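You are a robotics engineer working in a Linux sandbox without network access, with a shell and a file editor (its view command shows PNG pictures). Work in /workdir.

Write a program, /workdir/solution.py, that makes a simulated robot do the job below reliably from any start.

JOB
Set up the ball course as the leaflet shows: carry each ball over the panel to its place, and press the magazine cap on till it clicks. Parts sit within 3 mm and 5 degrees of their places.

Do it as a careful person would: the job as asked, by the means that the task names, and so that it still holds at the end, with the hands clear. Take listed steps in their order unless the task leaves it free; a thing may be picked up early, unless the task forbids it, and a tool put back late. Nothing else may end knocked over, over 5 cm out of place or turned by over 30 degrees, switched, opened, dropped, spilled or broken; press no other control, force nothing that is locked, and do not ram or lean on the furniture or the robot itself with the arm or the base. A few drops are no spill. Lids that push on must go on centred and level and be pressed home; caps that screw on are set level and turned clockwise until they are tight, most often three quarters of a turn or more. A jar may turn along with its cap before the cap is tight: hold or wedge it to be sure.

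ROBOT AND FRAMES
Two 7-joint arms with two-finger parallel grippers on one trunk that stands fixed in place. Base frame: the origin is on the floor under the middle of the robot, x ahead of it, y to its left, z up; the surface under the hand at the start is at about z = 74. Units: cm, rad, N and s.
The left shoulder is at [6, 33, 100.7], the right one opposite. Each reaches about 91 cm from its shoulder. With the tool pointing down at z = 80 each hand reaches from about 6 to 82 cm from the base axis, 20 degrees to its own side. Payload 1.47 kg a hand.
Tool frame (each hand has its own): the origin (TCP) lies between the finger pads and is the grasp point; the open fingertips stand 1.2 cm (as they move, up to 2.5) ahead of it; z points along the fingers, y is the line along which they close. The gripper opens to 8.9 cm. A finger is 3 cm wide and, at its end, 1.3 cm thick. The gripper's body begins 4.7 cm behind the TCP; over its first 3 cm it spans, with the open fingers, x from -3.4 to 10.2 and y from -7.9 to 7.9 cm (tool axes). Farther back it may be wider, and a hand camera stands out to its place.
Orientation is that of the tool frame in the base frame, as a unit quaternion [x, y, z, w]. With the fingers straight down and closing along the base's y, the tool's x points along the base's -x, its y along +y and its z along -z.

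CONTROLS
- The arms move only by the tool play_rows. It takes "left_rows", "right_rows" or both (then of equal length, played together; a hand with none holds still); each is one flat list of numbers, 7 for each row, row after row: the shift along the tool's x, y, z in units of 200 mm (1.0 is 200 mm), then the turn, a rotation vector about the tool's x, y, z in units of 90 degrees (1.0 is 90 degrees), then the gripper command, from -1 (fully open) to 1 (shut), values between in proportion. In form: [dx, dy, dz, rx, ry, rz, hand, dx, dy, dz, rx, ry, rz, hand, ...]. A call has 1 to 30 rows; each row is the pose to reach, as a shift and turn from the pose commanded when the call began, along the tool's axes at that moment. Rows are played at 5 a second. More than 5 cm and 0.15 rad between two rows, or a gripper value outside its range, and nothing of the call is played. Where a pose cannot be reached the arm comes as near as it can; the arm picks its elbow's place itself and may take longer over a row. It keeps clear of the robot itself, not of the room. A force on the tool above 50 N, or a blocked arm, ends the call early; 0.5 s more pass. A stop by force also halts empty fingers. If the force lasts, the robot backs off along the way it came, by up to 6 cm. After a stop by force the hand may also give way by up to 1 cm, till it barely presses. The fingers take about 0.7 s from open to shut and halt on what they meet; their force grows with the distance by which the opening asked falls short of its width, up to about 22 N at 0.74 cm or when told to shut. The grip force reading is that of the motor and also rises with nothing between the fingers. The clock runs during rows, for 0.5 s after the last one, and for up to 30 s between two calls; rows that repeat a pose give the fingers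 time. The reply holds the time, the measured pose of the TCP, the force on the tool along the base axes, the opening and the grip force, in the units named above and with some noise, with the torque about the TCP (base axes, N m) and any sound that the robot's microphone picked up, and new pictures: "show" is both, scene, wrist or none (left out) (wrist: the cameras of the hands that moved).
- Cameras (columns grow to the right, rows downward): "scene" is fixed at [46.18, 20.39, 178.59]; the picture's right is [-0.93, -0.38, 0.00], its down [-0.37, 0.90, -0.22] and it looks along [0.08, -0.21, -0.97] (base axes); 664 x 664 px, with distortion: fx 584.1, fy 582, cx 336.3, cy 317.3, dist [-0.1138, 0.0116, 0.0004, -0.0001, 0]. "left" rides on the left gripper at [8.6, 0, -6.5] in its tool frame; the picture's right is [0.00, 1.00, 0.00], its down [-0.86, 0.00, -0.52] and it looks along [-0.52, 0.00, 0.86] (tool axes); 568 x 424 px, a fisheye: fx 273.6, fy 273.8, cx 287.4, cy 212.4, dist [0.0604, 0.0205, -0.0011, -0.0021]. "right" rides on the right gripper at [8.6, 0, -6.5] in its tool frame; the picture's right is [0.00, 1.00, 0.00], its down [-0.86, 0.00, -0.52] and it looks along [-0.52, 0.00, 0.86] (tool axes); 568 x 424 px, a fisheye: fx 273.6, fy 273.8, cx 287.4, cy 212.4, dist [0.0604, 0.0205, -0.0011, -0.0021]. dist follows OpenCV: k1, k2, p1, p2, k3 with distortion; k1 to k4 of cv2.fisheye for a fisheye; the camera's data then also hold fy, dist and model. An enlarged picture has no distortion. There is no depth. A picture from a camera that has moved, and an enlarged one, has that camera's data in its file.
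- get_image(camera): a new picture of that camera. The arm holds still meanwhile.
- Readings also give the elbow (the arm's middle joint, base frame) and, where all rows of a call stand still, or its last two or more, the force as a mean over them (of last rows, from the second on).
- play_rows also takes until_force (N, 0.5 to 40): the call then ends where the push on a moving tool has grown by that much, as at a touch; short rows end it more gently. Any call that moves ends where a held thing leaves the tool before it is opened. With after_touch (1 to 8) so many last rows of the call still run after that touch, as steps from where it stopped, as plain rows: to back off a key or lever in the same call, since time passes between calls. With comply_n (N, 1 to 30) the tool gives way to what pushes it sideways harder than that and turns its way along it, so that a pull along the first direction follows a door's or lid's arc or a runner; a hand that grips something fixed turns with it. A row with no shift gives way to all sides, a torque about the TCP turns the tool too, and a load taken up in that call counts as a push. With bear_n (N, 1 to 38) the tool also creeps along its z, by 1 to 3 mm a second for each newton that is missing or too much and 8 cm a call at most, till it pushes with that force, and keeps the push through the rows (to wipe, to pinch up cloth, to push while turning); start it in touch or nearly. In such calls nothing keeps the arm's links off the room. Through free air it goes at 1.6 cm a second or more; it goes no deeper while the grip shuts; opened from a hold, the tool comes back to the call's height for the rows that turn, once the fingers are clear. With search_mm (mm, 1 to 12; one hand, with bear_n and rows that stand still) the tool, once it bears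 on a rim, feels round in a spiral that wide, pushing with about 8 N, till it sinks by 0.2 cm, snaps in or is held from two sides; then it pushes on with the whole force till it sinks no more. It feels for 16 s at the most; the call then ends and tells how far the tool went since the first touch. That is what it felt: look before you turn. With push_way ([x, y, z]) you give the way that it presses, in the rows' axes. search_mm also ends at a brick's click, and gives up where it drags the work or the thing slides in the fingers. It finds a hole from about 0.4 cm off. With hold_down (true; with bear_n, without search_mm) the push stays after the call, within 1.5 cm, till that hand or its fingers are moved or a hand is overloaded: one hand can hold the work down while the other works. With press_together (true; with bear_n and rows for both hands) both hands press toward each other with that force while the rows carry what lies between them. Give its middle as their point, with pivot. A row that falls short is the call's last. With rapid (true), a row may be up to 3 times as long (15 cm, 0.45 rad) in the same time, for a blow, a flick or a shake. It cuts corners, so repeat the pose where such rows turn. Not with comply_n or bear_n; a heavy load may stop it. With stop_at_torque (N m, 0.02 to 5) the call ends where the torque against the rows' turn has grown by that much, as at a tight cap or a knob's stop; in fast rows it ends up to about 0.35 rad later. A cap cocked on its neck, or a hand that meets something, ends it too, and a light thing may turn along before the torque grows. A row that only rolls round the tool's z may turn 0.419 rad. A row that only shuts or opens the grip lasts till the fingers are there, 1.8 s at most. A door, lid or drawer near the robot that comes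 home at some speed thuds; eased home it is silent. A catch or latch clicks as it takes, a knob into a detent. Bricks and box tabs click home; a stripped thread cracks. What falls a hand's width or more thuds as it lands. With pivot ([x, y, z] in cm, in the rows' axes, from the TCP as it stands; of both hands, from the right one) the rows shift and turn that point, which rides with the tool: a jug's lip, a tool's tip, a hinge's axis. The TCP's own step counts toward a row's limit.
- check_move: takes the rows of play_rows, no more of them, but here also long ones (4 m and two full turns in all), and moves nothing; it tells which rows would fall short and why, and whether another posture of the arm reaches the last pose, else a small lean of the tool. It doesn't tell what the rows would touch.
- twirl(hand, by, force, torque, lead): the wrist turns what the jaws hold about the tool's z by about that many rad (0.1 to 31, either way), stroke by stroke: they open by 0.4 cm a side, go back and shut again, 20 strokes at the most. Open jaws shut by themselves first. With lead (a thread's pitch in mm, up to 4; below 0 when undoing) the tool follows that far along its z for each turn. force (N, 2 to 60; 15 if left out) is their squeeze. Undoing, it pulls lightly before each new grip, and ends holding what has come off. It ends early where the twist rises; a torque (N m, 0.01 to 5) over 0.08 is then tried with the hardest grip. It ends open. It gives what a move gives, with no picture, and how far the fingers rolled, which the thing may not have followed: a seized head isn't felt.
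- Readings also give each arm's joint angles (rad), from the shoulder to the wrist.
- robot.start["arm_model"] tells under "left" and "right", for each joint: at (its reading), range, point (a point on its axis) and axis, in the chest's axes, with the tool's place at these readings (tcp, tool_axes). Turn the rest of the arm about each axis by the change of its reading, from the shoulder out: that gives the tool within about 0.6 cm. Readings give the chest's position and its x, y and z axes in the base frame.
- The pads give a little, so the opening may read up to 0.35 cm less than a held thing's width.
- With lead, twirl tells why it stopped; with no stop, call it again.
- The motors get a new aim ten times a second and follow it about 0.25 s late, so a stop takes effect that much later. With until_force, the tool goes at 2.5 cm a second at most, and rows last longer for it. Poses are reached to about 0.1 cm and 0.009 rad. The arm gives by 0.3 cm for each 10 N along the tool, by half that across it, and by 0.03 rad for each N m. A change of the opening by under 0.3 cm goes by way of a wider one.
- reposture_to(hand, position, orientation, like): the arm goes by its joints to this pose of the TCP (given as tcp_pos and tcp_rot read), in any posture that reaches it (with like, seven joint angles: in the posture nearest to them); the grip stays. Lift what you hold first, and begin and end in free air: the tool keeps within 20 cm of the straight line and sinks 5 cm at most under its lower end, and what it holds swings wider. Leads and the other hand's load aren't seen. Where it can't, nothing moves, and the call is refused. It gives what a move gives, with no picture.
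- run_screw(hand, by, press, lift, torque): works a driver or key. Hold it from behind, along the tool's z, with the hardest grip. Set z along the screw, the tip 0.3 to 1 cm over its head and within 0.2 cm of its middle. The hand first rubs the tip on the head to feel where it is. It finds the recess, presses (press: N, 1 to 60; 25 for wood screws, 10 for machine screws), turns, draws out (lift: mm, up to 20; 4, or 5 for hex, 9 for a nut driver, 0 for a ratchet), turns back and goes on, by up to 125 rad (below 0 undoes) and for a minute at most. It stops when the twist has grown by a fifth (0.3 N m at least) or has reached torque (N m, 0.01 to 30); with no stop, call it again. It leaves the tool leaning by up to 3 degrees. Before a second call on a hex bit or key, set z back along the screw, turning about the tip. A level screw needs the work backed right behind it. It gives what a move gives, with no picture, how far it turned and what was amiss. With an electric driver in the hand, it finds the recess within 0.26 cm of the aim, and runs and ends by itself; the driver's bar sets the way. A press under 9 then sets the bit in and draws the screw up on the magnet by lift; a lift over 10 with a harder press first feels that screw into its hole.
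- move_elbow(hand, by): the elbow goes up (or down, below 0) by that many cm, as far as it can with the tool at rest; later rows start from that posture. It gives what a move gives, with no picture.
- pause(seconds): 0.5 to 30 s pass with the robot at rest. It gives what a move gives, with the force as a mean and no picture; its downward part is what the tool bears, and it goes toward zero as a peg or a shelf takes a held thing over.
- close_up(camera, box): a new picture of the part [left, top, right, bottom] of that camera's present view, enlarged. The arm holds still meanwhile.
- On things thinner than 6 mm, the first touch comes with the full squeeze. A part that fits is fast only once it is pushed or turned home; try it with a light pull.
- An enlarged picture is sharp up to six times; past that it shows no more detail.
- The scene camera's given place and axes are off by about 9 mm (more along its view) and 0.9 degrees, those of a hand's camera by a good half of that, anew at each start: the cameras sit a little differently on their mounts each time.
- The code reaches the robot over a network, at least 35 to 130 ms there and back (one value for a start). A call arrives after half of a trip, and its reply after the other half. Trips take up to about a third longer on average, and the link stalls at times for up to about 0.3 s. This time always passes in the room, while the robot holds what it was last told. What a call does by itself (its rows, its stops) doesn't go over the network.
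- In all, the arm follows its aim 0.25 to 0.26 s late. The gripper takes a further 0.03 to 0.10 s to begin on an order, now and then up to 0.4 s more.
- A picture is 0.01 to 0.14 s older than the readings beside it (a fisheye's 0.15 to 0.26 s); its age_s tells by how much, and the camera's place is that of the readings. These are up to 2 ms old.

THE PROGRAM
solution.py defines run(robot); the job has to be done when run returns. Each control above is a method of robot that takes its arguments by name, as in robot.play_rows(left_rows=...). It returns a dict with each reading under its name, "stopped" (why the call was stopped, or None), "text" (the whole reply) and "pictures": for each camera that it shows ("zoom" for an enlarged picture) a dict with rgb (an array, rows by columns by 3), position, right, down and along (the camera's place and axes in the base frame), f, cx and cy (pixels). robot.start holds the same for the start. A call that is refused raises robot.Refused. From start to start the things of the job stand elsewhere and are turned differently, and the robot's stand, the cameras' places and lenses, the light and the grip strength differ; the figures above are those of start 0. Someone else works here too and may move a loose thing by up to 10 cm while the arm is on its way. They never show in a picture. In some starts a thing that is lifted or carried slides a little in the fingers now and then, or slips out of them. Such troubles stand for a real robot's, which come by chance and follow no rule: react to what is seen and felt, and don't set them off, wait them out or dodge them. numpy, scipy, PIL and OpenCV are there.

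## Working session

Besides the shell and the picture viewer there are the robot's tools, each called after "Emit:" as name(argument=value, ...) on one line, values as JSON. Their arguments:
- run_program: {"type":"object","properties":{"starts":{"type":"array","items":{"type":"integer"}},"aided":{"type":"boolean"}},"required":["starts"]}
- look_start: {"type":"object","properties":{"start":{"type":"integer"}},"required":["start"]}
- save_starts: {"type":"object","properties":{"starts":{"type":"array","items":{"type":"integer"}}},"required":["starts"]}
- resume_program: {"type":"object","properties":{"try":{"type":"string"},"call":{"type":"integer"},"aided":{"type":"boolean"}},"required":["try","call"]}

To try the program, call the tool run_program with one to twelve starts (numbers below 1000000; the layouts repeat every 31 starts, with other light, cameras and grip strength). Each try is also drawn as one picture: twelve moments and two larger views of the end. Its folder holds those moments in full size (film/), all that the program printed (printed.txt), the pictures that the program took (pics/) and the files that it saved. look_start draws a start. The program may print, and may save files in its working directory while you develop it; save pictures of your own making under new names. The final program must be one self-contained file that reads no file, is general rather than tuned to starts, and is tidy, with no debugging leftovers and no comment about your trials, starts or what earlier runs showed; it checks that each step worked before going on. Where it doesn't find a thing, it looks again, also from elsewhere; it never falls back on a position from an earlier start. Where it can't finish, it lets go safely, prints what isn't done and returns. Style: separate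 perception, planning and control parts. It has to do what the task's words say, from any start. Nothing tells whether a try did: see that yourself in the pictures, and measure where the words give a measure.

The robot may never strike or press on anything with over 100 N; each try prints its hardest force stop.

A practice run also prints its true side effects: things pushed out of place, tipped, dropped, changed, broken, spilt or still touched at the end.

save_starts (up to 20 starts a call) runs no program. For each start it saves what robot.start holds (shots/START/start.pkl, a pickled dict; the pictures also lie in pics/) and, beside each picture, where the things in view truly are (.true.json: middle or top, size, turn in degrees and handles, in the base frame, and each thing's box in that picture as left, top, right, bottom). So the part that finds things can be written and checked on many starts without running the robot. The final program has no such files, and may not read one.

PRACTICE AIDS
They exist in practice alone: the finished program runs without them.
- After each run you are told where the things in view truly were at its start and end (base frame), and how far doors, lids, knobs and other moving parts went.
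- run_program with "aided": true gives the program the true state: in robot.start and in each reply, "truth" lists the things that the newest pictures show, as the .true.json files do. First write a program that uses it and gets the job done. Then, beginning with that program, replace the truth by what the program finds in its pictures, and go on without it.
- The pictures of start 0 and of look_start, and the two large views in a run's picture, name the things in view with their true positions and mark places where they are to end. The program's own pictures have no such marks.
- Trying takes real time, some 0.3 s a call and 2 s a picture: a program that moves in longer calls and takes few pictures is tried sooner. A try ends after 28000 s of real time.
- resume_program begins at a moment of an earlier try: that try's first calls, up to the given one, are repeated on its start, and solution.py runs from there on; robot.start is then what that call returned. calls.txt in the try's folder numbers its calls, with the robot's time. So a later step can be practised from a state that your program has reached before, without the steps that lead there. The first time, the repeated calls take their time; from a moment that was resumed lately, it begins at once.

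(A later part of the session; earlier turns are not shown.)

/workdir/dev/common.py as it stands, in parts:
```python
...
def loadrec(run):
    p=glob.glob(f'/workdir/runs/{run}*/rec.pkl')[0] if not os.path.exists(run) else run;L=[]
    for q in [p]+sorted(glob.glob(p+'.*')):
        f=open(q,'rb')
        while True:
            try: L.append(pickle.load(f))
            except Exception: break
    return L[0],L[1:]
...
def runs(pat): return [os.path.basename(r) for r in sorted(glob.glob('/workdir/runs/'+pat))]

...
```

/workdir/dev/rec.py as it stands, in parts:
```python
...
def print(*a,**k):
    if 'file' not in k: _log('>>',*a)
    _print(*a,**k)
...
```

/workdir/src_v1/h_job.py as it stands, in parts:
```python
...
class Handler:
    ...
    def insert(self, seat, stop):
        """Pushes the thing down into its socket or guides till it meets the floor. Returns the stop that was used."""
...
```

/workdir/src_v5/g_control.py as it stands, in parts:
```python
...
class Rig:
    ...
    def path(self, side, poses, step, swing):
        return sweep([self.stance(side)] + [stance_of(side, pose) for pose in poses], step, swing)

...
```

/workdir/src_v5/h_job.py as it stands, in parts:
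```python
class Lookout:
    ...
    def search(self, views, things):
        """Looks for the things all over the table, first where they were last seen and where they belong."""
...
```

Emit:
run_program(starts=[359,360,361,362,363,364,365,366,367,368,369,370], aided=true)

```text
start 359: the program ran to its end; ended at 481 s after 322 calls; force stops 0; side effects: none; picture: runs/052_start359/film.png
truly, at the start (base frame, cm): magazine tube middle [72.8, -9.1, 80.1], turned 53.0 degrees; tall ball stand middle [69.7, 0.7, 79.4], turned 144.0 degrees; short ball stand middle [37.9, 10.3, 77.4], turned 165.0 degrees; hurdle plate middle [45.4, -10.7, 79.0], turned -91.0 degrees; practice ball middle [48.0, -22.7, 75.9], turned 61.0 degrees; practice ball middle [40.3, -23.9, 75.9], turned 81.0 degrees; practice ball middle [73.7, -21.9, 75.9], turned 82.0 degrees; practice ball middle [58.4, -51.6, 75.9], turned -47.0 degrees; practice ball middle [40.5, -41.0, 75.9], turned 47.0 degrees; magazine cap middle [62.6, 17.6, 74.9], turned 140.0 degrees; parts rack middle [45.6, -3.7, 75.3], turned -91.0 degrees; ball rack middle [56.5, -38.5, 74.5], turned -90.0 degrees
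truly, at the end (base frame, cm): magazine tube middle [60.5, 1.6, 83.7], turned 63.0 degrees; tall ball stand middle [64.5, -21.0, 82.8], turned 144.0 degrees; short ball stand middle [56.5, -21.0, 80.8], turned 125.0 degrees; hurdle plate middle [60.5, -9.9, 81.2], turned -180.0 degrees; practice ball middle [60.7, 1.5, 79.5], turned 92.0 degrees; practice ball middle [60.4, 1.6, 83.3], turned 109.0 degrees; practice ball middle [64.5, -21.0, 89.6], turned -17.0 degrees; practice ball middle [56.5, -21.0, 85.6], turned 57.0 degrees; magazine cap middle [60.5, 1.6, 89.9], turned 130.0 degrees; ball rack middle [56.5, -38.5, 74.5], turned -90.0 degrees
The ball course is set up.
real 871 cpu 96

start 360: the program ran to its end; ended at 523 s after 334 calls; force stops 0; side effects: none; picture: runs/052_start360/film.png
truly, at the start (base frame, cm): magazine tube middle [64.3, 31.0, 80.1], turned -156.0 degrees; tall ball stand middle [65.1, 18.3, 79.4], turned -97.0 degrees; short ball stand middle [33.8, 8.8, 77.4], turned 177.0 degrees; hurdle plate middle [42.0, 14.5, 79.0], turned -104.0 degrees; practice ball middle [42.4, -10.7, 75.9], turned 159.0 degrees; practice ball middle [34.3, -18.8, 75.9], turned 130.0 degrees; practice ball middle [59.4, -37.6, 75.9], turned -160.0 degrees; practice ball middle [45.6, -37.3, 75.9], turned -81.0 degrees; practice ball middle [66.2, 1.6, 75.9], turned -151.0 degrees; magazine cap middle [48.8, 43.1, 74.9], turned 117.0 degrees; parts rack middle [43.7, 21.3, 75.3], turned -104.0 degrees; ball rack middle [51.5, -23.5, 74.5], turned -90.0 degrees
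truly, at the end (base frame, cm): magazine tube middle [55.5, 16.6, 83.7], turned -178.0 degrees; tall ball stand middle [59.5, -6.0, 82.8], turned -127.0 degrees; short ball stand middle [51.5, -6.0, 80.8], turned 177.0 degrees; hurdle plate middle [55.5, 5.0, 81.2], turned -180.0 degrees; practice ball middle [55.4, 16.5, 79.5], turned 168.0 degrees; practice ball middle [55.7, 16.7, 83.3], turned 162.0 degrees; practice ball middle [59.5, -6.0, 89.6], turned -62.0 degrees; practice ball middle [51.5, -6.0, 85.6], turned 160.0 degrees; magazine cap middle [55.5, 16.6, 89.9], turned 81.0 degrees
Setback: the hurdle plate slid in the fingers.
The ball course is set up.
real 900 cpu 114

start 361: the program ran to its end; ended at 474 s after 284 calls; force stops 0; side effects: none; picture: runs/052_start361/film.png
truly, at the start (base frame, cm): magazine tube middle [65.8, 27.9, 80.1], turned 149.0 degrees; tall ball stand middle [33.1, 22.1, 79.4], turned -32.0 degrees; short ball stand middle [48.9, 32.6, 77.4], turned 152.0 degrees; hurdle plate middle [41.4, 8.1, 79.0], turned -89.0 degrees; practice ball middle [36.3, -32.8, 75.9], turned -60.0 degrees; practice ball middle [38.0, -8.3, 75.9], turned 128.0 degrees; practice ball middle [66.5, -22.6, 75.9], turned 88.0 degrees; practice ball middle [66.1, -15.9, 75.9], turned -46.0 degrees; practice ball middle [45.1, -16.0, 75.9], turned 147.0 degrees; magazine cap middle [69.1, 8.8, 74.9], turned 164.0 degrees; parts rack middle [41.3, 15.1, 75.3], turned -89.0 degrees; ball rack middle [51.5, -28.5, 74.5], turned -90.0 degrees
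truly, at the end (base frame, cm): magazine tube middle [55.5, 11.6, 83.7], turned 128.0 degrees; tall ball stand middle [59.5, -11.0, 82.8], turned -72.0 degrees; short ball stand middle [51.5, -11.0, 80.8], turned 103.0 degrees; hurdle plate middle [55.6, 0.0, 81.2], turned -180.0 degrees; practice ball middle [55.6, 11.6, 79.5], turned -17.0 degrees; practice ball middle [55.3, 11.5, 83.3], turned 159.0 degrees; practice ball middle [59.5, -11.0, 89.6], turned -6.0 degrees; practice ball middle [51.5, -11.0, 85.6], turned 155.0 degrees; magazine cap middle [55.5, 11.6, 89.9], turned 164.0 degrees
The ball course is set up.
real 919 cpu 137

start 362: the program ran to its end; ended at 444 s after 285 calls; force stops 0; side effects: none; picture: runs/052_start362/film.png
truly, at the start (base frame, cm): magazine tube middle [84.1, 34.8, 80.1], turned 38.0 degrees; tall ball stand middle [69.6, 20.2, 79.4], turned -21.0 degrees; short ball stand middle [74.5, 28.1, 77.4], turned -86.0 degrees; hurdle plate middle [42.7, 9.8, 79.0], turned -85.0 degrees; practice ball middle [54.7, -35.7, 75.9], turned -129.0 degrees; practice ball middle [70.5, -12.6, 75.9], turned -124.0 degrees; practice ball middle [50.2, -5.3, 75.9], turned -57.0 degrees; practice ball middle [74.3, -27.6, 75.9], turned 132.0 degrees; practice ball middle [41.5, -15.6, 75.9], turned -144.0 degrees; magazine cap middle [58.5, 30.0, 74.9], turned 89.0 degrees; parts rack middle [42.1, 16.7, 75.3], turned -85.0 degrees; ball rack middle [56.5, -23.5, 74.5], turned -90.0 degrees
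truly, at the end (base frame, cm): magazine tube middle [60.5, 16.5, 83.7], turned 13.0 degrees; tall ball stand middle [64.5, -5.9, 82.8], turned -52.0 degrees; short ball stand middle [56.5, -6.0, 80.8], turned -157.0 degrees; hurdle plate middle [60.6, 5.1, 81.2], turned 0.0 degrees; practice ball middle [60.3, 16.5, 79.5], turned -85.0 degrees; practice ball middle [60.6, 16.5, 83.3], turned -75.0 degrees; practice ball middle [64.5, -5.9, 89.6], turned 171.0 degrees; practice ball middle [56.5, -6.0, 85.6], turned -154.0 degrees; magazine cap middle [60.5, 16.5, 89.9], turned 27.0 degrees
The ball course is set up.
real 859 cpu 107

start 363: the program ran to its end; ended at 653 s after 346 calls; force stops 0; side effects: none; picture: runs/052_start363/film.png
truly, at the start (base frame, cm): magazine tube middle [62.0, 22.5, 80.1], turned 61.0 degrees; tall ball stand middle [47.3, 39.2, 79.4], turned 13.0 degrees; short ball stand middle [63.9, 13.4, 77.4], turned -23.0 degrees; hurdle plate middle [35.7, 10.2, 79.0], turned -100.0 degrees; practice ball middle [60.4, -6.3, 75.9], turned 99.0 degrees; practice ball middle [39.8, -0.4, 75.9], turned -167.0 degrees; practice ball middle [31.6, -6.0, 75.9], turned 148.0 degrees; practice ball middle [53.9, -39.9, 75.9], turned -135.0 degrees; practice ball middle [31.5, -13.3, 75.9], turned 116.0 degrees; magazine cap middle [62.3, 3.5, 74.9], turned 147.0 degrees; ball rack middle [46.5, -23.5, 74.5], turned -90.0 degrees; parts rack middle [37.0, 17.1, 75.3], turned -100.0 degrees; leaflet middle [80.4, 14.5, 87.3], turned -89.0 degrees
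truly, at the end (base frame, cm): magazine tube middle [50.5, 16.6, 83.7], turned 51.0 degrees; tall ball stand middle [54.5, -6.0, 82.8], turned -112.0 degrees; short ball stand middle [46.5, -6.0, 80.8], turned -32.0 degrees; hurdle plate middle [50.5, 5.0, 81.2], turned -180.0 degrees; practice ball middle [50.6, 16.7, 79.5], turned 91.0 degrees; practice ball middle [50.4, 16.5, 83.3], turned -178.0 degrees; practice ball middle [54.5, -6.0, 89.6], turned -85.0 degrees; practice ball middle [46.5, -6.0, 85.6], turned 106.0 degrees; magazine cap middle [50.5, 16.6, 89.9], turned 137.0 degrees
Setback: the tall stand slipped out of the fingers.
The ball course is set up.
real 1360 cpu 326

start 364: the program ran to its end; ended at 515 s after 337 calls; force stops 0; side effects: none; picture: runs/052_start364/film.png
truly, at the start (base frame, cm): magazine tube middle [54.2, 46.9, 80.1], turned 17.0 degrees; tall ball stand middle [74.0, 28.3, 79.4], turned -46.0 degrees; short ball stand middle [44.3, 41.3, 77.4], turned 93.0 degrees; hurdle plate middle [46.9, 16.8, 79.0], turned -90.0 degrees; practice ball middle [69.8, -29.0, 75.9], turned -165.0 degrees; practice ball middle [48.6, 5.0, 75.9], turned -137.0 degrees; practice ball middle [50.9, -33.2, 75.9], turned 100.0 degrees; practice ball middle [46.3, -16.3, 75.9], turned 115.0 degrees; practice ball middle [55.4, 7.2, 75.9], turned -161.0 degrees; magazine cap middle [62.9, 40.1, 74.9], turned -136.0 degrees; parts rack middle [46.9, 23.8, 75.3], turned -90.0 degrees; ball rack middle [61.5, -18.5, 74.5], turned -90.0 degrees
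truly, at the end (base frame, cm): magazine tube middle [65.5, 21.6, 83.7], turned -17.0 degrees; tall ball stand middle [69.5, -1.0, 82.8], turned -86.0 degrees; short ball stand middle [61.5, -1.0, 80.8], turned 47.0 degrees; hurdle plate middle [65.5, 10.0, 81.2], turned 0.0 degrees; practice ball middle [65.4, 21.6, 79.5], turned 155.0 degrees; practice ball middle [65.7, 21.5, 83.3], turned -98.0 degrees; practice ball middle [69.5, -1.0, 89.6], turned 125.0 degrees; practice ball middle [61.5, -1.0, 85.6], turned 179.0 degrees; magazine cap middle [65.5, 21.6, 89.9], turned 132.0 degrees
The ball course is set up.
real 958 cpu 134

start 365: the program ran to its end; ended at 464 s after 288 calls; force stops 0; side effects: none; picture: runs/052_start365/film.png
truly, at the start (base frame, cm): magazine tube middle [64.8, 24.2, 80.1], turned 140.0 degrees; tall ball stand middle [46.1, 6.1, 79.4], turned -87.0 degrees; short ball stand middle [64.7, 0.8, 77.4], turned 40.0 degrees; hurdle plate middle [36.0, 4.6, 79.0], turned -90.0 degrees; practice ball middle [67.6, -6.8, 75.9], turned 173.0 degrees; practice ball middle [40.0, -39.0, 75.9], turned -32.0 degrees; practice ball middle [35.5, -10.0, 75.9], turned -66.0 degrees; practice ball middle [34.4, -21.9, 75.9], turned 156.0 degrees; practice ball middle [49.4, -44.1, 75.9], turned -55.0 degrees; magazine cap middle [44.2, 17.3, 74.9], turned -162.0 degrees; ball rack middle [51.5, -28.5, 74.5], turned -90.0 degrees; parts rack middle [36.0, 11.6, 75.3], turned -90.0 degrees
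truly, at the end (base frame, cm): magazine tube middle [55.5, 11.5, 83.7], turned 130.0 degrees; tall ball stand middle [59.5, -11.0, 82.8], turned -137.0 degrees; short ball stand middle [51.5, -11.0, 80.8], turned -10.0 degrees; hurdle plate middle [55.6, 0.0, 81.2], turned -180.0 degrees; practice ball middle [55.4, 11.5, 79.5], turned -125.0 degrees; practice ball middle [55.4, 11.7, 83.3], turned -23.0 degrees; practice ball middle [59.5, -11.0, 89.6], turned 156.0 degrees; practice ball middle [51.5, -11.0, 85.6], turned -15.0 degrees; magazine cap middle [55.5, 11.5, 89.9], turned -172.0 degrees
The ball course is set up.
real 826 cpu 102

start 366: the program ran to its end; ended at 526 s after 350 calls; force stops 0; side effects: none; picture: runs/052_start366/film.png
truly, at the start (base frame, cm): magazine tube middle [61.4, 35.7, 80.1], turned -121.0 degrees; tall ball stand middle [75.0, 15.7, 79.4], turned 57.0 degrees; short ball stand middle [48.7, -7.5, 77.4], turned -87.0 degrees; hurdle plate middle [53.0, 9.8, 79.0], turned -84.0 degrees; practice ball middle [47.8, -26.3, 75.9], turned 153.0 degrees; practice ball middle [79.5, -28.1, 75.9], turned -65.0 degrees; practice ball middle [48.3, -15.6, 75.9], turned -114.0 degrees; practice ball middle [46.6, -33.0, 75.9], turned -21.0 degrees; practice ball middle [71.2, -40.0, 75.9], turned 167.0 degrees; magazine cap middle [79.2, -2.8, 74.9], turned -178.0 degrees; parts rack middle [52.3, 16.8, 75.3], turned -84.0 degrees; ball rack middle [61.5, -28.5, 74.5], turned -90.0 degrees
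truly, at the end (base frame, cm): magazine tube middle [65.5, 11.5, 83.7], turned -140.0 degrees; tall ball stand middle [69.5, -11.0, 82.8], turned 102.0 degrees; short ball stand middle [61.5, -11.0, 80.8], turned -95.0 degrees; hurdle plate middle [65.6, 0.0, 81.2], turned 180.0 degrees; practice ball middle [65.7, 11.4, 79.5], turned -164.0 degrees; practice ball middle [65.4, 11.6, 83.3], turned 63.0 degrees; practice ball middle [69.5, -11.0, 89.6], turned 0.0 degrees; practice ball middle [61.5, -11.0, 85.6], turned -112.0 degrees; magazine cap middle [65.5, 11.5, 89.9], turned -119.0 degrees
The ball course is set up.
real 986 cpu 130

start 367: the program ran to its end; ended at 469 s after 306 calls; force stops 0; side effects: none; picture: runs/052_start367/film.png
truly, at the start (base frame, cm): magazine tube middle [60.5, 22.8, 80.1], turned -59.0 degrees; tall ball stand middle [39.5, 10.2, 79.4], turned 178.0 degrees; short ball stand middle [49.2, 28.1, 77.4], turned 49.0 degrees; hurdle plate middle [33.0, 1.4, 79.0], turned -86.0 degrees; practice ball middle [39.4, -11.9, 75.9], turned -151.0 degrees; practice ball middle [32.8, -22.4, 75.9], turned 95.0 degrees; practice ball middle [40.3, -18.5, 75.9], turned 1.0 degrees; practice ball middle [49.9, -44.2, 75.9], turned -54.0 degrees; practice ball middle [63.0, -34.2, 75.9], turned 30.0 degrees; magazine cap middle [32.2, 27.5, 74.9], turned 61.0 degrees; parts rack middle [32.6, 8.4, 75.3], turned -86.0 degrees; ball rack middle [46.5, -33.5, 74.5], turned -90.0 degrees
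truly, at the end (base frame, cm): magazine tube middle [50.5, 6.5, 83.7], turned -80.0 degrees; tall ball stand middle [54.5, -16.0, 82.8], turned 151.0 degrees; short ball stand middle [46.5, -16.0, 80.8], turned 9.0 degrees; hurdle plate middle [50.6, -4.9, 81.2], turned -180.0 degrees; practice ball middle [50.4, 6.4, 79.5], turned -110.0 degrees; practice ball middle [50.6, 6.6, 83.3], turned 122.0 degrees; practice ball middle [50.3, 6.5, 87.1], turned 42.0 degrees; practice ball middle [54.5, -16.0, 89.6], turned 46.0 degrees; practice ball middle [46.5, -16.0, 85.6], turned 61.0 degrees; magazine cap middle [50.5, 6.5, 89.9], turned 50.0 degrees; ball rack middle [46.5, -33.5, 74.5], turned -90.0 degrees
The ball course is set up.
real 828 cpu 92

start 368: the program ran to its end; ended at 524 s after 320 calls; force stops 0; side effects: none; picture: runs/052_start368/film.png
truly, at the start (base frame, cm): magazine tube middle [55.9, 28.0, 80.1], turned -161.0 degrees; tall ball stand middle [66.2, 27.9, 79.4], turned 48.0 degrees; short ball stand middle [67.0, 19.5, 75.5], turned 93.0 degrees; hurdle plate middle [42.9, 7.5, 79.0], turned -90.0 degrees; practice ball middle [71.8, -18.1, 75.9], turned -78.0 degrees; practice ball middle [68.3, -9.4, 75.9], turned -167.0 degrees; practice ball middle [43.9, -8.7, 75.9], turned -71.0 degrees; practice ball middle [37.4, -10.6, 75.9], turned -115.0 degrees; practice ball middle [58.9, -34.8, 75.9], turned 18.0 degrees; magazine cap middle [49.6, 42.2, 74.9], turned 131.0 degrees; ball rack middle [51.5, -23.5, 74.5], turned -90.0 degrees
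truly, at the end (base frame, cm): magazine tube middle [55.5, 16.5, 83.7], turned -171.0 degrees; tall ball stand middle [59.5, -5.9, 82.8], turned -93.0 degrees; short ball stand middle [51.5, -6.0, 80.8], turned 85.0 degrees; hurdle plate middle [55.6, 5.1, 81.2], turned 180.0 degrees; practice ball middle [55.5, 16.7, 79.5], turned -39.0 degrees; practice ball middle [55.5, 16.4, 83.3], turned -118.0 degrees; practice ball middle [59.5, -5.9, 89.6], turned -125.0 degrees; practice ball middle [51.5, -6.0, 85.6], turned 108.0 degrees; magazine cap middle [55.5, 16.5, 89.9], turned 101.0 degrees
Setback: the tall stand slipped out of the fingers.
The ball course is set up.
real 951 cpu 124

start 369: the program ran to its end; ended at 555 s after 333 calls; force stops 0; side effects: none; picture: runs/052_start369/film.png
truly, at the start (base frame, cm): magazine tube middle [61.3, 21.3, 80.1], turned -67.0 degrees; tall ball stand middle [30.5, -11.7, 79.4], turned 116.0 degrees; short ball stand middle [49.4, 32.1, 77.4], turned 7.0 degrees; hurdle plate middle [36.1, 4.4, 79.0], turned -89.0 degrees; practice ball middle [34.3, -13.1, 75.9], turned -9.0 degrees; practice ball middle [40.3, -9.0, 75.9], turned 103.0 degrees; practice ball middle [68.2, -26.6, 75.9], turned -132.0 degrees; practice ball middle [38.9, -16.0, 75.9], turned -123.0 degrees; practice ball middle [30.1, -30.4, 75.9], turned -102.0 degrees; magazine cap middle [61.6, -5.2, 74.9], turned 121.0 degrees; parts rack middle [35.9, 11.4, 75.3], turned -89.0 degrees; ball rack middle [46.5, -33.5, 74.5], turned -90.0 degrees
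truly, at the end (base frame, cm): magazine tube middle [50.5, 6.5, 83.7], turned -87.0 degrees; tall ball stand middle [54.5, -16.0, 82.8], turned 96.0 degrees; short ball stand middle [46.5, -16.0, 80.8], turned -43.0 degrees; hurdle plate middle [50.5, -5.0, 81.2], turned -180.0 degrees; practice ball middle [50.4, 6.3, 79.5], turned 43.0 degrees; practice ball middle [50.5, 6.6, 83.3], turned 150.0 degrees; practice ball middle [50.4, 6.3, 87.1], turned -98.0 degrees; practice ball middle [54.5, -16.0, 89.6], turned -90.0 degrees; practice ball middle [46.5, -16.0, 85.6], turned -101.0 degrees; magazine cap middle [50.5, 6.5, 89.9], turned -138.0 degrees; ball rack middle [46.5, -33.5, 74.5], turned -90.0 degrees
The ball course is set up.
real 1190 cpu 225

start 370: the program ran to its end; ended at 565 s after 353 calls; force stops 0; side effects: none; picture: runs/052_start370/film.png
truly, at the start (base frame, cm): magazine tube middle [66.7, 17.7, 80.1], turned 19.0 degrees; tall ball stand middle [40.9, 2.4, 79.4], turned -167.0 degrees; short ball stand middle [31.6, 31.6, 77.4], turned 64.0 degrees; hurdle plate middle [33.0, 6.7, 79.0], turned -84.0 degrees; practice ball middle [46.8, -40.1, 75.9], turned 153.0 degrees; practice ball middle [40.0, -5.0, 75.9], turned -135.0 degrees; practice ball middle [66.4, -23.1, 75.9], turned 179.0 degrees; practice ball middle [59.2, -24.7, 75.9], turned 117.0 degrees; practice ball middle [35.1, -12.0, 75.9], turned 125.0 degrees; magazine cap middle [50.1, 34.3, 74.9], turned 167.0 degrees; ball rack middle [46.5, -28.5, 74.5], turned -90.0 degrees; parts rack middle [32.2, 13.7, 75.3], turned -84.0 degrees
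truly, at the end (base frame, cm): magazine tube middle [50.5, 11.5, 83.7], turned -2.0 degrees; tall ball stand middle [54.5, -11.0, 82.8], turned 174.0 degrees; short ball stand middle [46.5, -11.0, 80.8], turned 20.0 degrees; hurdle plate middle [50.6, 0.0, 81.2], turned 0.0 degrees; practice ball middle [50.4, 11.6, 79.5], turned -110.0 degrees; practice ball middle [50.5, 11.3, 83.3], turned -99.0 degrees; practice ball middle [50.5, 11.6, 87.1], turned 167.0 degrees; practice ball middle [54.5, -11.0, 89.6], turned 148.0 degrees; practice ball middle [46.5, -11.0, 85.6], turned 105.0 degrees; magazine cap middle [50.5, 11.5, 89.9], turned 137.0 degrees; ball rack middle [46.5, -28.5, 74.5], turned -90.0 degrees
Setback: the tall stand slipped out of the fingers.
The ball course is set up.
real 1036 cpu 150
```

```bash
cd /workdir && cat > /tmp/a.py <<'EOF'
exec(open('/workdir/dev/common.py').read())
for run in runs('05[0-2]_*'):
    start,L=loadrec(f'/workdir/runs/{run}/rec.pkl');L=[l for l in L if 'refused' not in l[2]]
    log=open(f'/workdir/runs/{run}/dev.log').read().splitlines()
    plans=[(int(l.split()[0]),re.search(r'PLAN (.+?) (left|right|NONE)',l)[1]) for l in log if 'PLAN' in l]
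    known={};ev=[]
    for i,(n,k,r) in enumerate(L):
        cur=[p for m,p in plans if m<=i+1];cur=cur[-1] if cur else ''
        if not r.get('pictures'): continue
        for t in r.get('truth',[]):
            nm=t['name'];c=np.array(t['centre'])
            if nm=='practice ball':
                B=known.setdefault(nm,[])
                if not any(np.linalg.norm(c-b)<0.5 for b in B):
                    if i>22 and 'ball' not in cur and c[2]<78: ev.append((i+1,'ball',c.tolist(),'during',cur))
                    B.append(c)
                continue
            if nm in known and np.linalg.norm(c-known[nm])>0.5:
                mine=any(w in nm for w in cur.split()[:1])
                if not mine: ev.append((i+1,nm,known[nm].tolist(),c.tolist(),'during',cur))
            known[nm]=c
    if ev: print(run,ev[:4])
EOF
python3 -c "import sys;sys.path.insert(0,'.');exec(open('/tmp/a.py').read())"; grep -E "MOVED|UNWIND|BEYOND|CRASH|CANNOT" runs/052_*/dev.log | cut -c1-150; du -sh runs; df -h /workdir | tail -1
```

```text
050_start345 [(42, 'ball', [47.4, -44.1, 75.9], 'during', 'hurdle plate')]
051_start347 [(251, 'tall ball stand', [34.5, 28.7, 79.4], [33.6, 30.6, 75.5], 'during', 'short stand')]
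051_start355 [(42, 'ball', [42.5, -38.9, 75.9], 'during', 'hurdle plate')]
runs/052_start359/dev.log:231 354 >> UNWIND left [-0.02 -0.31  0.02  1.72  0.    0.79 -0.  ]
runs/052_start364/dev.log:192 292 MOVED [cap]
runs/052_start367/dev.log:162 251 MOVED [cap]
runs/052_start368/dev.log:261 437 >> UNWIND left [-0.03 -0.31  0.02  1.71  0.02  0.79 -0.01]
15G	runs
/dev/vda        252G   18G   64G  22% /
```

Emit:
run_program(starts=[371,372,373,374,375,376,377,378,379,380,381,382], aided=true)

```text
start 371: the program ran to its end; ended at 599 s after 290 calls; force stops 0; side effects: none; picture: runs/053_start371/film.png
truly, at the start (base frame, cm): magazine tube middle [73.2, 32.4, 80.1], turned 83.0 degrees; tall ball stand middle [77.4, 10.8, 79.4], turned 6.0 degrees; short ball stand middle [66.7, 38.9, 77.4], turned -2.0 degrees; hurdle plate middle [46.0, 16.7, 79.0], turned -88.0 degrees; practice ball middle [57.0, -22.9, 76.4], turned -117.0 degrees; practice ball middle [76.9, -15.3, 75.9], turned -122.0 degrees; practice ball middle [54.8, 0.5, 75.9], turned -161.0 degrees; practice ball middle [55.5, -9.6, 75.9], turned -92.0 degrees; practice ball middle [45.0, -29.3, 75.9], turned 60.0 degrees; magazine cap middle [55.9, 28.4, 74.9], turned 106.0 degrees; ball rack middle [60.8, -27.8, 74.5], turned -83.0 degrees; parts rack middle [45.7, 23.7, 75.3], turned -88.0 degrees
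truly, at the end (base frame, cm): magazine tube middle [65.5, 16.6, 83.7], turned 63.0 degrees; tall ball stand middle [69.5, -6.0, 82.8], turned -4.0 degrees; short ball stand middle [61.5, -6.0, 80.8], turned -52.0 degrees; hurdle plate middle [65.6, 5.0, 81.2], turned 0.0 degrees; practice ball middle [65.4, 16.4, 83.3], turned -51.0 degrees; practice ball middle [69.5, -6.0, 89.6], turned -72.0 degrees; practice ball middle [61.5, -6.0, 85.6], turned 91.0 degrees; magazine cap middle [65.5, 16.6, 89.9], turned 106.0 degrees; parts rack middle [45.7, 23.7, 75.3], turned -88.0 degrees
The ball course is set up.
real 1332 cpu 260

start 372: the program ran to its end; ended at 465 s after 288 calls; force stops 0; side effects: none; picture: runs/053_start372/film.png
truly, at the start (base frame, cm): magazine tube middle [66.1, 31.1, 80.1], turned -91.0 degrees; tall ball stand middle [53.0, 34.3, 79.4], turned -29.0 degrees; short ball stand middle [53.6, 22.7, 75.5], turned 85.0 degrees; hurdle plate middle [47.5, 8.4, 79.0], turned -89.0 degrees; practice ball middle [47.4, -15.9, 75.9], turned 104.0 degrees; practice ball middle [83.4, -13.8, 75.9], turned -177.0 degrees; practice ball middle [54.9, -17.2, 75.9], turned 60.0 degrees; practice ball middle [48.0, -4.2, 75.9], turned 62.0 degrees; practice ball middle [60.7, -44.3, 75.9], turned 19.0 degrees; magazine cap middle [82.0, 22.3, 74.9], turned 174.0 degrees; parts rack middle [47.3, 15.4, 75.3], turned -89.0 degrees
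truly, at the end (base frame, cm): magazine tube middle [65.5, 11.5, 83.7], turned -110.0 degrees; tall ball stand middle [69.5, -10.9, 82.8], turned -60.0 degrees; short ball stand middle [61.5, -11.0, 80.8], turned 105.0 degrees; hurdle plate middle [65.6, 0.1, 81.2], turned -180.0 degrees; practice ball middle [65.5, 11.3, 79.5], turned 122.0 degrees; practice ball middle [65.4, 11.6, 83.3], turned -172.0 degrees; practice ball middle [69.5, -10.9, 89.6], turned 42.0 degrees; practice ball middle [61.5, -11.0, 85.6], turned 39.0 degrees; magazine cap middle [65.5, 11.5, 89.9], turned 155.0 degrees
The ball course is set up.
real 1038 cpu 132

start 373: the program ran to its end; ended at 475 s after 301 calls; force stops 0; side effects: none; picture: runs/053_start373/film.png
truly, at the start (base frame, cm): magazine tube middle [78.4, 20.9, 80.1], turned 93.0 degrees; tall ball stand middle [58.5, 20.0, 79.4], turned 0.0 degrees; short ball stand middle [73.9, -0.2, 77.4], turned -23.0 degrees; hurdle plate middle [40.0, 4.8, 79.0], turned -97.0 degrees; practice ball middle [37.3, -22.8, 75.9], turned 115.0 degrees; practice ball middle [41.4, -7.3, 75.9], turned 67.0 degrees; practice ball middle [67.7, -18.8, 75.9], turned -108.0 degrees; practice ball middle [47.3, -32.7, 76.4], turned -32.0 degrees; practice ball middle [45.6, -47.0, 75.9], turned 47.0 degrees; magazine cap middle [56.0, 28.1, 74.9], turned 147.0 degrees; ball rack middle [52.7, -32.6, 74.5], turned -93.0 degrees; parts rack middle [40.9, 11.7, 75.3], turned -97.0 degrees
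truly, at the end (base frame, cm): magazine tube middle [55.5, 6.6, 83.7], turned 72.0 degrees; tall ball stand middle [59.5, -16.0, 82.8], turned -30.0 degrees; short ball stand middle [51.5, -16.0, 80.8], turned -32.0 degrees; hurdle plate middle [55.6, -5.0, 81.2], turned -180.0 degrees; practice ball middle [55.4, 6.7, 79.5], turned 137.0 degrees; practice ball middle [55.7, 6.6, 83.3], turned 68.0 degrees; practice ball middle [59.5, -16.0, 89.6], turned -2.0 degrees; practice ball middle [51.5, -16.0, 85.6], turned 77.0 degrees; magazine cap middle [55.5, 6.6, 89.9], turned 137.0 degrees; ball rack middle [52.7, -32.6, 74.5], turned -93.0 degrees
The ball course is set up.
real 1037 cpu 131

start 374: the program ran to its end; ended at 555 s after 337 calls; force stops 0; side effects: none; picture: runs/053_start374/film.png
truly, at the start (base frame, cm): magazine tube middle [71.0, 35.7, 80.1], turned -48.0 degrees; tall ball stand middle [67.8, 23.3, 79.4], turned -71.0 degrees; short ball stand middle [36.5, -14.5, 77.4], turned 28.0 degrees; hurdle plate middle [47.1, 13.0, 79.0], turned -90.0 degrees; practice ball middle [79.6, -13.5, 75.9], turned -167.0 degrees; practice ball middle [50.2, -10.4, 75.9], turned 29.0 degrees; practice ball middle [42.2, -26.4, 75.9], turned 44.0 degrees; practice ball middle [56.4, -23.5, 76.4], turned 11.0 degrees; practice ball middle [64.0, -37.1, 75.9], turned 30.0 degrees; magazine cap middle [58.1, 36.2, 74.9], turned 90.0 degrees; parts rack middle [47.0, 20.0, 75.3], turned -90.0 degrees; ball rack middle [56.5, -23.5, 74.5], turned -90.0 degrees
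truly, at the end (base frame, cm): magazine tube middle [60.5, 16.5, 83.7], turned -68.0 degrees; tall ball stand middle [64.5, -6.0, 82.8], turned -42.0 degrees; short ball stand middle [56.5, -6.0, 80.8], turned 28.0 degrees; hurdle plate middle [60.5, 5.0, 81.2], turned 0.0 degrees; practice ball middle [60.3, 16.5, 79.5], turned -136.0 degrees; practice ball middle [60.6, 16.5, 83.3], turned 7.0 degrees; practice ball middle [64.5, -6.0, 89.6], turned -60.0 degrees; practice ball middle [56.5, -6.0, 85.6], turned 69.0 degrees; magazine cap middle [60.5, 16.5, 89.9], turned 69.0 degrees
Setback: the hurdle plate slid in the fingers.
The ball course is set up.
real 1302 cpu 210

start 375: the program ran to its end; ended at 487 s after 308 calls; force stops 0; side effects: none; picture: runs/053_start375/film.png
truly, at the start (base frame, cm): magazine tube middle [63.7, 25.3, 80.1], turned -6.0 degrees; tall ball stand middle [39.2, 36.6, 79.4], turned 46.0 degrees; short ball stand middle [45.6, -7.4, 77.4], turned -132.0 degrees; hurdle plate middle [39.1, 19.6, 79.0], turned -115.0 degrees; practice ball middle [40.3, -30.0, 75.9], turned 165.0 degrees; practice ball middle [36.5, -2.7, 75.9], turned -146.0 degrees; practice ball middle [69.0, -10.2, 75.9], turned -99.0 degrees; practice ball middle [69.7, -27.3, 76.4], turned -91.0 degrees; practice ball middle [50.4, -37.5, 75.9], turned -15.0 degrees; magazine cap middle [60.5, 41.7, 74.9], turned -88.0 degrees; ball rack middle [60.0, -22.0, 74.5], turned -81.0 degrees; parts rack middle [42.0, 25.9, 75.3], turned -115.0 degrees
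truly, at the end (base frame, cm): magazine tube middle [55.5, 16.6, 83.7], turned -16.0 degrees; tall ball stand middle [59.5, -6.0, 82.8], turned -4.0 degrees; short ball stand middle [51.5, -6.0, 80.8], turned -132.0 degrees; hurdle plate middle [55.5, 5.1, 81.2], turned -180.0 degrees; practice ball middle [55.4, 16.7, 79.5], turned -162.0 degrees; practice ball middle [55.6, 16.4, 83.3], turned -124.0 degrees; practice ball middle [59.5, -6.0, 89.6], turned -31.0 degrees; practice ball middle [51.5, -6.0, 85.6], turned 25.0 degrees; magazine cap middle [55.5, 16.6, 89.9], turned -129.0 degrees; parts rack middle [42.0, 25.9, 75.3], turned -115.0 degrees
The ball course is set up.
real 1161 cpu 162

start 376: the program ran to its end; ended at 485 s after 303 calls; force stops 0; side effects: none; picture: runs/053_start376/film.png
truly, at the start (base frame, cm): magazine tube middle [79.5, 11.6, 80.1], turned 157.0 degrees; tall ball stand middle [55.0, 12.5, 79.4], turned 88.0 degrees; short ball stand middle [48.9, 34.2, 77.4], turned -89.0 degrees; hurdle plate middle [45.5, -1.2, 79.0], turned -94.0 degrees; practice ball middle [55.1, -11.0, 75.9], turned 21.0 degrees; practice ball middle [48.3, -17.0, 75.9], turned 57.0 degrees; practice ball middle [71.6, -39.4, 76.4], turned 9.0 degrees; practice ball middle [48.0, -23.5, 75.9], turned -3.0 degrees; practice ball middle [77.2, -12.2, 75.9], turned 121.0 degrees; magazine cap middle [54.5, 25.6, 74.9], turned -126.0 degrees; parts rack middle [46.0, 5.8, 75.3], turned -94.0 degrees; ball rack middle [63.3, -32.1, 74.5], turned -103.0 degrees
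truly, at the end (base frame, cm): magazine tube middle [65.6, 11.5, 83.7], turned 157.0 degrees; tall ball stand middle [69.5, -11.0, 82.8], turned 57.0 degrees; short ball stand middle [61.5, -11.0, 80.8], turned -129.0 degrees; hurdle plate middle [65.5, 0.1, 81.2], turned -180.0 degrees; practice ball middle [65.7, 11.5, 79.5], turned 5.0 degrees; practice ball middle [65.4, 11.4, 83.3], turned 87.0 degrees; practice ball middle [69.5, -11.0, 89.6], turned 7.0 degrees; practice ball middle [61.5, -11.0, 85.6], turned 150.0 degrees; magazine cap middle [65.6, 11.5, 89.9], turned -137.0 degrees
The ball course is set up.
real 1041 cpu 130

start 377: the program ran to its end; ended at 694 s after 341 calls; force stops 0; side effects: none; picture: runs/053_start377/film.png
truly, at the start (base frame, cm): magazine tube middle [49.0, 21.8, 80.1], turned 41.0 degrees; tall ball stand middle [46.4, -12.3, 79.4], turned 55.0 degrees; short ball stand middle [37.9, 11.3, 78.2], turned -180.0 degrees; hurdle plate middle [40.8, -0.9, 79.0], turned -90.0 degrees; practice ball middle [35.6, -19.3, 75.9], turned 80.0 degrees; practice ball middle [67.4, -22.8, 75.9], turned -79.0 degrees; practice ball middle [48.2, -28.7, 76.4], turned -16.0 degrees; practice ball middle [43.2, -44.3, 75.9], turned -117.0 degrees; practice ball middle [62.5, -43.7, 75.9], turned 59.0 degrees; magazine cap middle [75.3, 22.9, 74.9], turned 2.0 degrees; ball rack middle [50.6, -31.3, 74.5], turned -101.0 degrees; parts rack middle [40.8, 6.1, 75.3], turned -90.0 degrees; leaflet middle [83.4, -14.6, 87.3], turned -96.0 degrees
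truly, at the end (base frame, cm): magazine tube middle [55.4, 6.5, 83.7], turned 21.0 degrees; tall ball stand middle [46.4, -12.3, 79.4], turned 55.0 degrees; short ball stand middle [38.8, 10.8, 76.8], turned -160.0 degrees; hurdle plate middle [55.5, -4.9, 81.2], turned 180.0 degrees; practice ball middle [55.4, 6.7, 79.5], turned 116.0 degrees; practice ball middle [55.4, 6.4, 83.3], turned 6.0 degrees; practice ball middle [55.4, 6.7, 87.1], turned 22.0 degrees; practice ball middle [43.2, -44.3, 75.9], turned -117.0 degrees; practice ball middle [62.5, -43.7, 75.9], turned 59.0 degrees; magazine cap middle [55.4, 6.5, 89.9], turned -19.0 degrees; ball rack middle [50.6, -31.3, 74.5], turned -101.0 degrees
Setback: the short stand slipped out of the fingers.
Setback: the short stand was not found.
Setback: the short stand was not found.
Setback: the short stand was not found.
Setback: the short stand was not found.
Setback: the short stand was not found.
Setback: the short stand was not found.
Setback: the short stand was not found.
Not in place: short stand, tall stand, orange ball, green ball
real 1720 cpu 541

start 378: the program ran to its end; ended at 498 s after 318 calls; force stops 0; side effects: none; picture: runs/053_start378/film.png
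truly, at the start (base frame, cm): magazine tube middle [42.6, 27.8, 80.1], turned -96.0 degrees; tall ball stand middle [34.5, 28.7, 79.4], turned -93.0 degrees; short ball stand middle [50.7, 24.8, 77.4], turned -142.0 degrees; hurdle plate middle [38.1, 2.1, 79.0], turned -95.0 degrees; practice ball middle [39.9, -8.7, 75.9], turned -89.0 degrees; practice ball middle [33.5, -12.1, 75.9], turned -79.0 degrees; practice ball middle [64.2, -10.9, 75.9], turned 28.0 degrees; practice ball middle [32.5, -22.6, 75.9], turned 173.0 degrees; practice ball middle [41.0, -44.8, 75.9], turned 117.0 degrees; magazine cap middle [61.0, 22.9, 74.9], turned -120.0 degrees; ball rack middle [46.5, -28.5, 74.5], turned -90.0 degrees; parts rack middle [38.6, 9.1, 75.3], turned -95.0 degrees
truly, at the end (base frame, cm): magazine tube middle [50.5, 11.5, 83.7], turned -113.0 degrees; tall ball stand middle [54.5, -11.0, 82.8], turned -122.0 degrees; short ball stand middle [46.5, -11.0, 80.8], turned 179.0 degrees; hurdle plate middle [50.6, 0.0, 81.2], turned 180.0 degrees; practice ball middle [50.3, 11.5, 79.5], turned -47.0 degrees; practice ball middle [50.6, 11.5, 83.3], turned -58.0 degrees; practice ball middle [50.3, 11.4, 87.1], turned 22.0 degrees; practice ball middle [54.5, -11.0, 89.6], turned -177.0 degrees; practice ball middle [46.5, -11.0, 85.6], turned 176.0 degrees; magazine cap middle [50.5, 11.5, 89.9], turned -157.0 degrees; ball rack middle [46.5, -28.5, 74.5], turned -90.0 degrees
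The ball course is set up.
real 1169 cpu 156

start 379: the program ran to its end; ended at 480 s after 300 calls; force stops 0; side effects: none; picture: runs/053_start379/film.png
truly, at the start (base frame, cm): magazine tube middle [66.3, -4.3, 80.1], turned 176.0 degrees; tall ball stand middle [43.7, 33.8, 79.4], turned -93.0 degrees; short ball stand middle [38.3, -10.5, 77.4], turned 5.0 degrees; hurdle plate middle [41.1, 3.4, 79.0], turned -94.0 degrees; practice ball middle [36.9, -22.8, 75.9], turned 6.0 degrees; practice ball middle [50.3, -43.2, 75.9], turned -155.0 degrees; practice ball middle [67.0, -27.5, 75.9], turned -133.0 degrees; practice ball middle [41.8, -46.6, 75.9], turned -158.0 degrees; practice ball middle [45.0, -18.5, 75.9], turned 144.0 degrees; magazine cap middle [64.6, 14.9, 74.9], turned 64.0 degrees; parts rack middle [41.5, 10.4, 75.3], turned -94.0 degrees; ball rack middle [51.5, -33.5, 74.5], turned -90.0 degrees; leaflet middle [86.2, -5.5, 87.3], turned -93.0 degrees; ring binder middle [77.5, -62.0, 89.9], turned -90.0 degrees
truly, at the end (base frame, cm): magazine tube middle [55.5, 6.5, 83.7], turned -164.0 degrees; tall ball stand middle [59.5, -16.0, 82.8], turned -133.0 degrees; short ball stand middle [51.5, -16.0, 80.8], turned -5.0 degrees; hurdle plate middle [55.6, -5.0, 81.2], turned -180.0 degrees; practice ball middle [55.5, 6.7, 79.5], turned 15.0 degrees; practice ball middle [55.4, 6.4, 83.3], turned -38.0 degrees; practice ball middle [59.5, -16.0, 89.6], turned -128.0 degrees; practice ball middle [51.5, -16.0, 85.6], turned 171.0 degrees; magazine cap middle [55.5, 6.5, 89.9], turned 13.0 degrees; ball rack middle [51.5, -33.5, 74.5], turned -90.0 degrees
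The ball course is set up.
real 1033 cpu 133

start 380: the program ran to its end; ended at 493 s after 297 calls; force stops 0; side effects: none; picture: runs/053_start380/film.png
truly, at the start (base frame, cm): magazine tube middle [61.1, 23.4, 80.1], turned 141.0 degrees; tall ball stand middle [33.8, 4.0, 79.4], turned -39.0 degrees; short ball stand middle [45.9, 6.5, 77.4], turned -176.0 degrees; hurdle plate middle [39.0, 3.0, 79.0], turned -90.0 degrees; practice ball middle [41.9, -17.5, 75.9], turned -174.0 degrees; practice ball middle [62.5, -30.2, 76.4], turned 120.0 degrees; practice ball middle [51.9, -49.8, 75.9], turned -100.0 degrees; practice ball middle [43.2, -8.7, 75.9], turned 84.0 degrees; practice ball middle [69.7, -16.3, 75.9], turned -140.0 degrees; magazine cap middle [69.4, 6.1, 74.9], turned 118.0 degrees; ball rack middle [52.3, -32.8, 74.5], turned -92.0 degrees; parts rack middle [39.0, 10.0, 75.3], turned -90.0 degrees; leaflet middle [85.0, -2.4, 87.3], turned -90.0 degrees; ring binder middle [77.5, -62.0, 89.9], turned -90.0 degrees
truly, at the end (base frame, cm): magazine tube middle [55.5, 6.5, 83.7], turned 120.0 degrees; tall ball stand middle [59.5, -16.0, 82.8], turned -68.0 degrees; short ball stand middle [51.5, -16.0, 80.8], turned 163.0 degrees; hurdle plate middle [55.5, -5.0, 81.2], turned 180.0 degrees; practice ball middle [55.4, 6.7, 79.5], turned -156.0 degrees; practice ball middle [55.6, 6.4, 83.3], turned 165.0 degrees; practice ball middle [59.5, -16.0, 89.6], turned 94.0 degrees; practice ball middle [51.5, -16.0, 85.6], turned -170.0 degrees; magazine cap middle [55.5, 6.5, 89.9], turned 117.0 degrees; ball rack middle [52.3, -32.8, 74.5], turned -92.0 degrees
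The ball course is set up.
real 1117 cpu 152

start 381: the program ran to its end; ended at 581 s after 353 calls; force stops 0; side effects: none; picture: runs/053_start381/film.png
truly, at the start (base frame, cm): magazine tube middle [55.9, 25.0, 80.1], turned 135.0 degrees; tall ball stand middle [47.2, 18.5, 79.4], turned 96.0 degrees; short ball stand middle [65.9, 36.7, 77.4], turned -57.0 degrees; hurdle plate middle [37.2, 8.4, 79.0], turned -90.0 degrees; practice ball middle [63.4, -38.5, 75.9], turned 139.0 degrees; practice ball middle [69.2, -6.0, 75.9], turned -139.0 degrees; practice ball middle [41.8, -10.8, 75.9], turned 61.0 degrees; practice ball middle [71.1, -26.8, 75.9], turned -114.0 degrees; practice ball middle [31.9, -3.3, 75.9], turned -158.0 degrees; magazine cap middle [47.3, 32.9, 74.9], turned 165.0 degrees; parts rack middle [37.2, 15.4, 75.3], turned -90.0 degrees; ball rack middle [51.5, -28.5, 74.5], turned -90.0 degrees; leaflet middle [83.6, 10.8, 87.3], turned -90.0 degrees
truly, at the end (base frame, cm): magazine tube middle [55.5, 11.5, 83.7], turned 125.0 degrees; tall ball stand middle [59.5, -11.0, 82.8], turned 37.0 degrees; short ball stand middle [51.5, -11.0, 80.8], turned -107.0 degrees; hurdle plate middle [55.5, 0.0, 81.2], turned -180.0 degrees; practice ball middle [55.5, 11.3, 79.5], turned -157.0 degrees; practice ball middle [55.5, 11.6, 83.3], turned -155.0 degrees; practice ball middle [59.5, -11.0, 89.6], turned -94.0 degrees; practice ball middle [51.5, -11.0, 85.6], turned -179.0 degrees; magazine cap middle [55.5, 11.5, 89.9], turned 81.0 degrees
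Setback: the hurdle plate slid in the fingers.
Setback: the cap slipped out of the fingers.
The ball course is set up.
real 1379 cpu 252

start 382: the program ran to its end; ended at 755 s after 362 calls; force stops 0; side effects: none; picture: runs/053_start382/film.png
truly, at the start (base frame, cm): magazine tube middle [72.0, 34.8, 80.1], turned 31.0 degrees; tall ball stand middle [49.1, 7.8, 79.4], turned -16.0 degrees; short ball stand middle [47.5, -8.0, 77.4], turned 130.0 degrees; hurdle plate middle [41.0, 7.9, 79.0], turned -98.0 degrees; practice ball middle [62.3, -34.6, 75.9], turned -136.0 degrees; practice ball middle [37.6, -3.1, 75.9], turned 37.0 degrees; practice ball middle [41.3, -18.8, 75.9], turned -46.0 degrees; practice ball middle [62.2, -14.4, 75.9], turned -17.0 degrees; practice ball middle [69.3, -26.2, 75.9], turned -71.0 degrees; magazine cap middle [52.6, 36.6, 74.9], turned 168.0 degrees; parts rack middle [42.0, 14.9, 75.3], turned -98.0 degrees; ball rack middle [56.5, -23.5, 74.5], turned -90.0 degrees; leaflet middle [83.4, 4.2, 87.3], turned -89.0 degrees
truly, at the end (base frame, cm): magazine tube middle [60.5, 16.5, 83.7], turned 15.0 degrees; tall ball stand middle [64.5, -6.0, 82.8], turned 4.0 degrees; short ball stand middle [56.5, -6.0, 80.8], turned 130.0 degrees; hurdle plate middle [60.6, 5.0, 81.2], turned 0.0 degrees; practice ball middle [60.6, 16.4, 79.5], turned 37.0 degrees; practice ball middle [60.4, 16.7, 83.3], turned 48.0 degrees; practice ball middle [64.5, -6.0, 89.6], turned 104.0 degrees; practice ball middle [56.5, -6.0, 85.6], turned -51.0 degrees; magazine cap middle [60.5, 16.5, 89.9], turned 81.0 degrees
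Setback: the cap slipped out of the fingers.
Setback: the cap lies the other way round.
The ball course is set up.
real 1551 cpu 321
```

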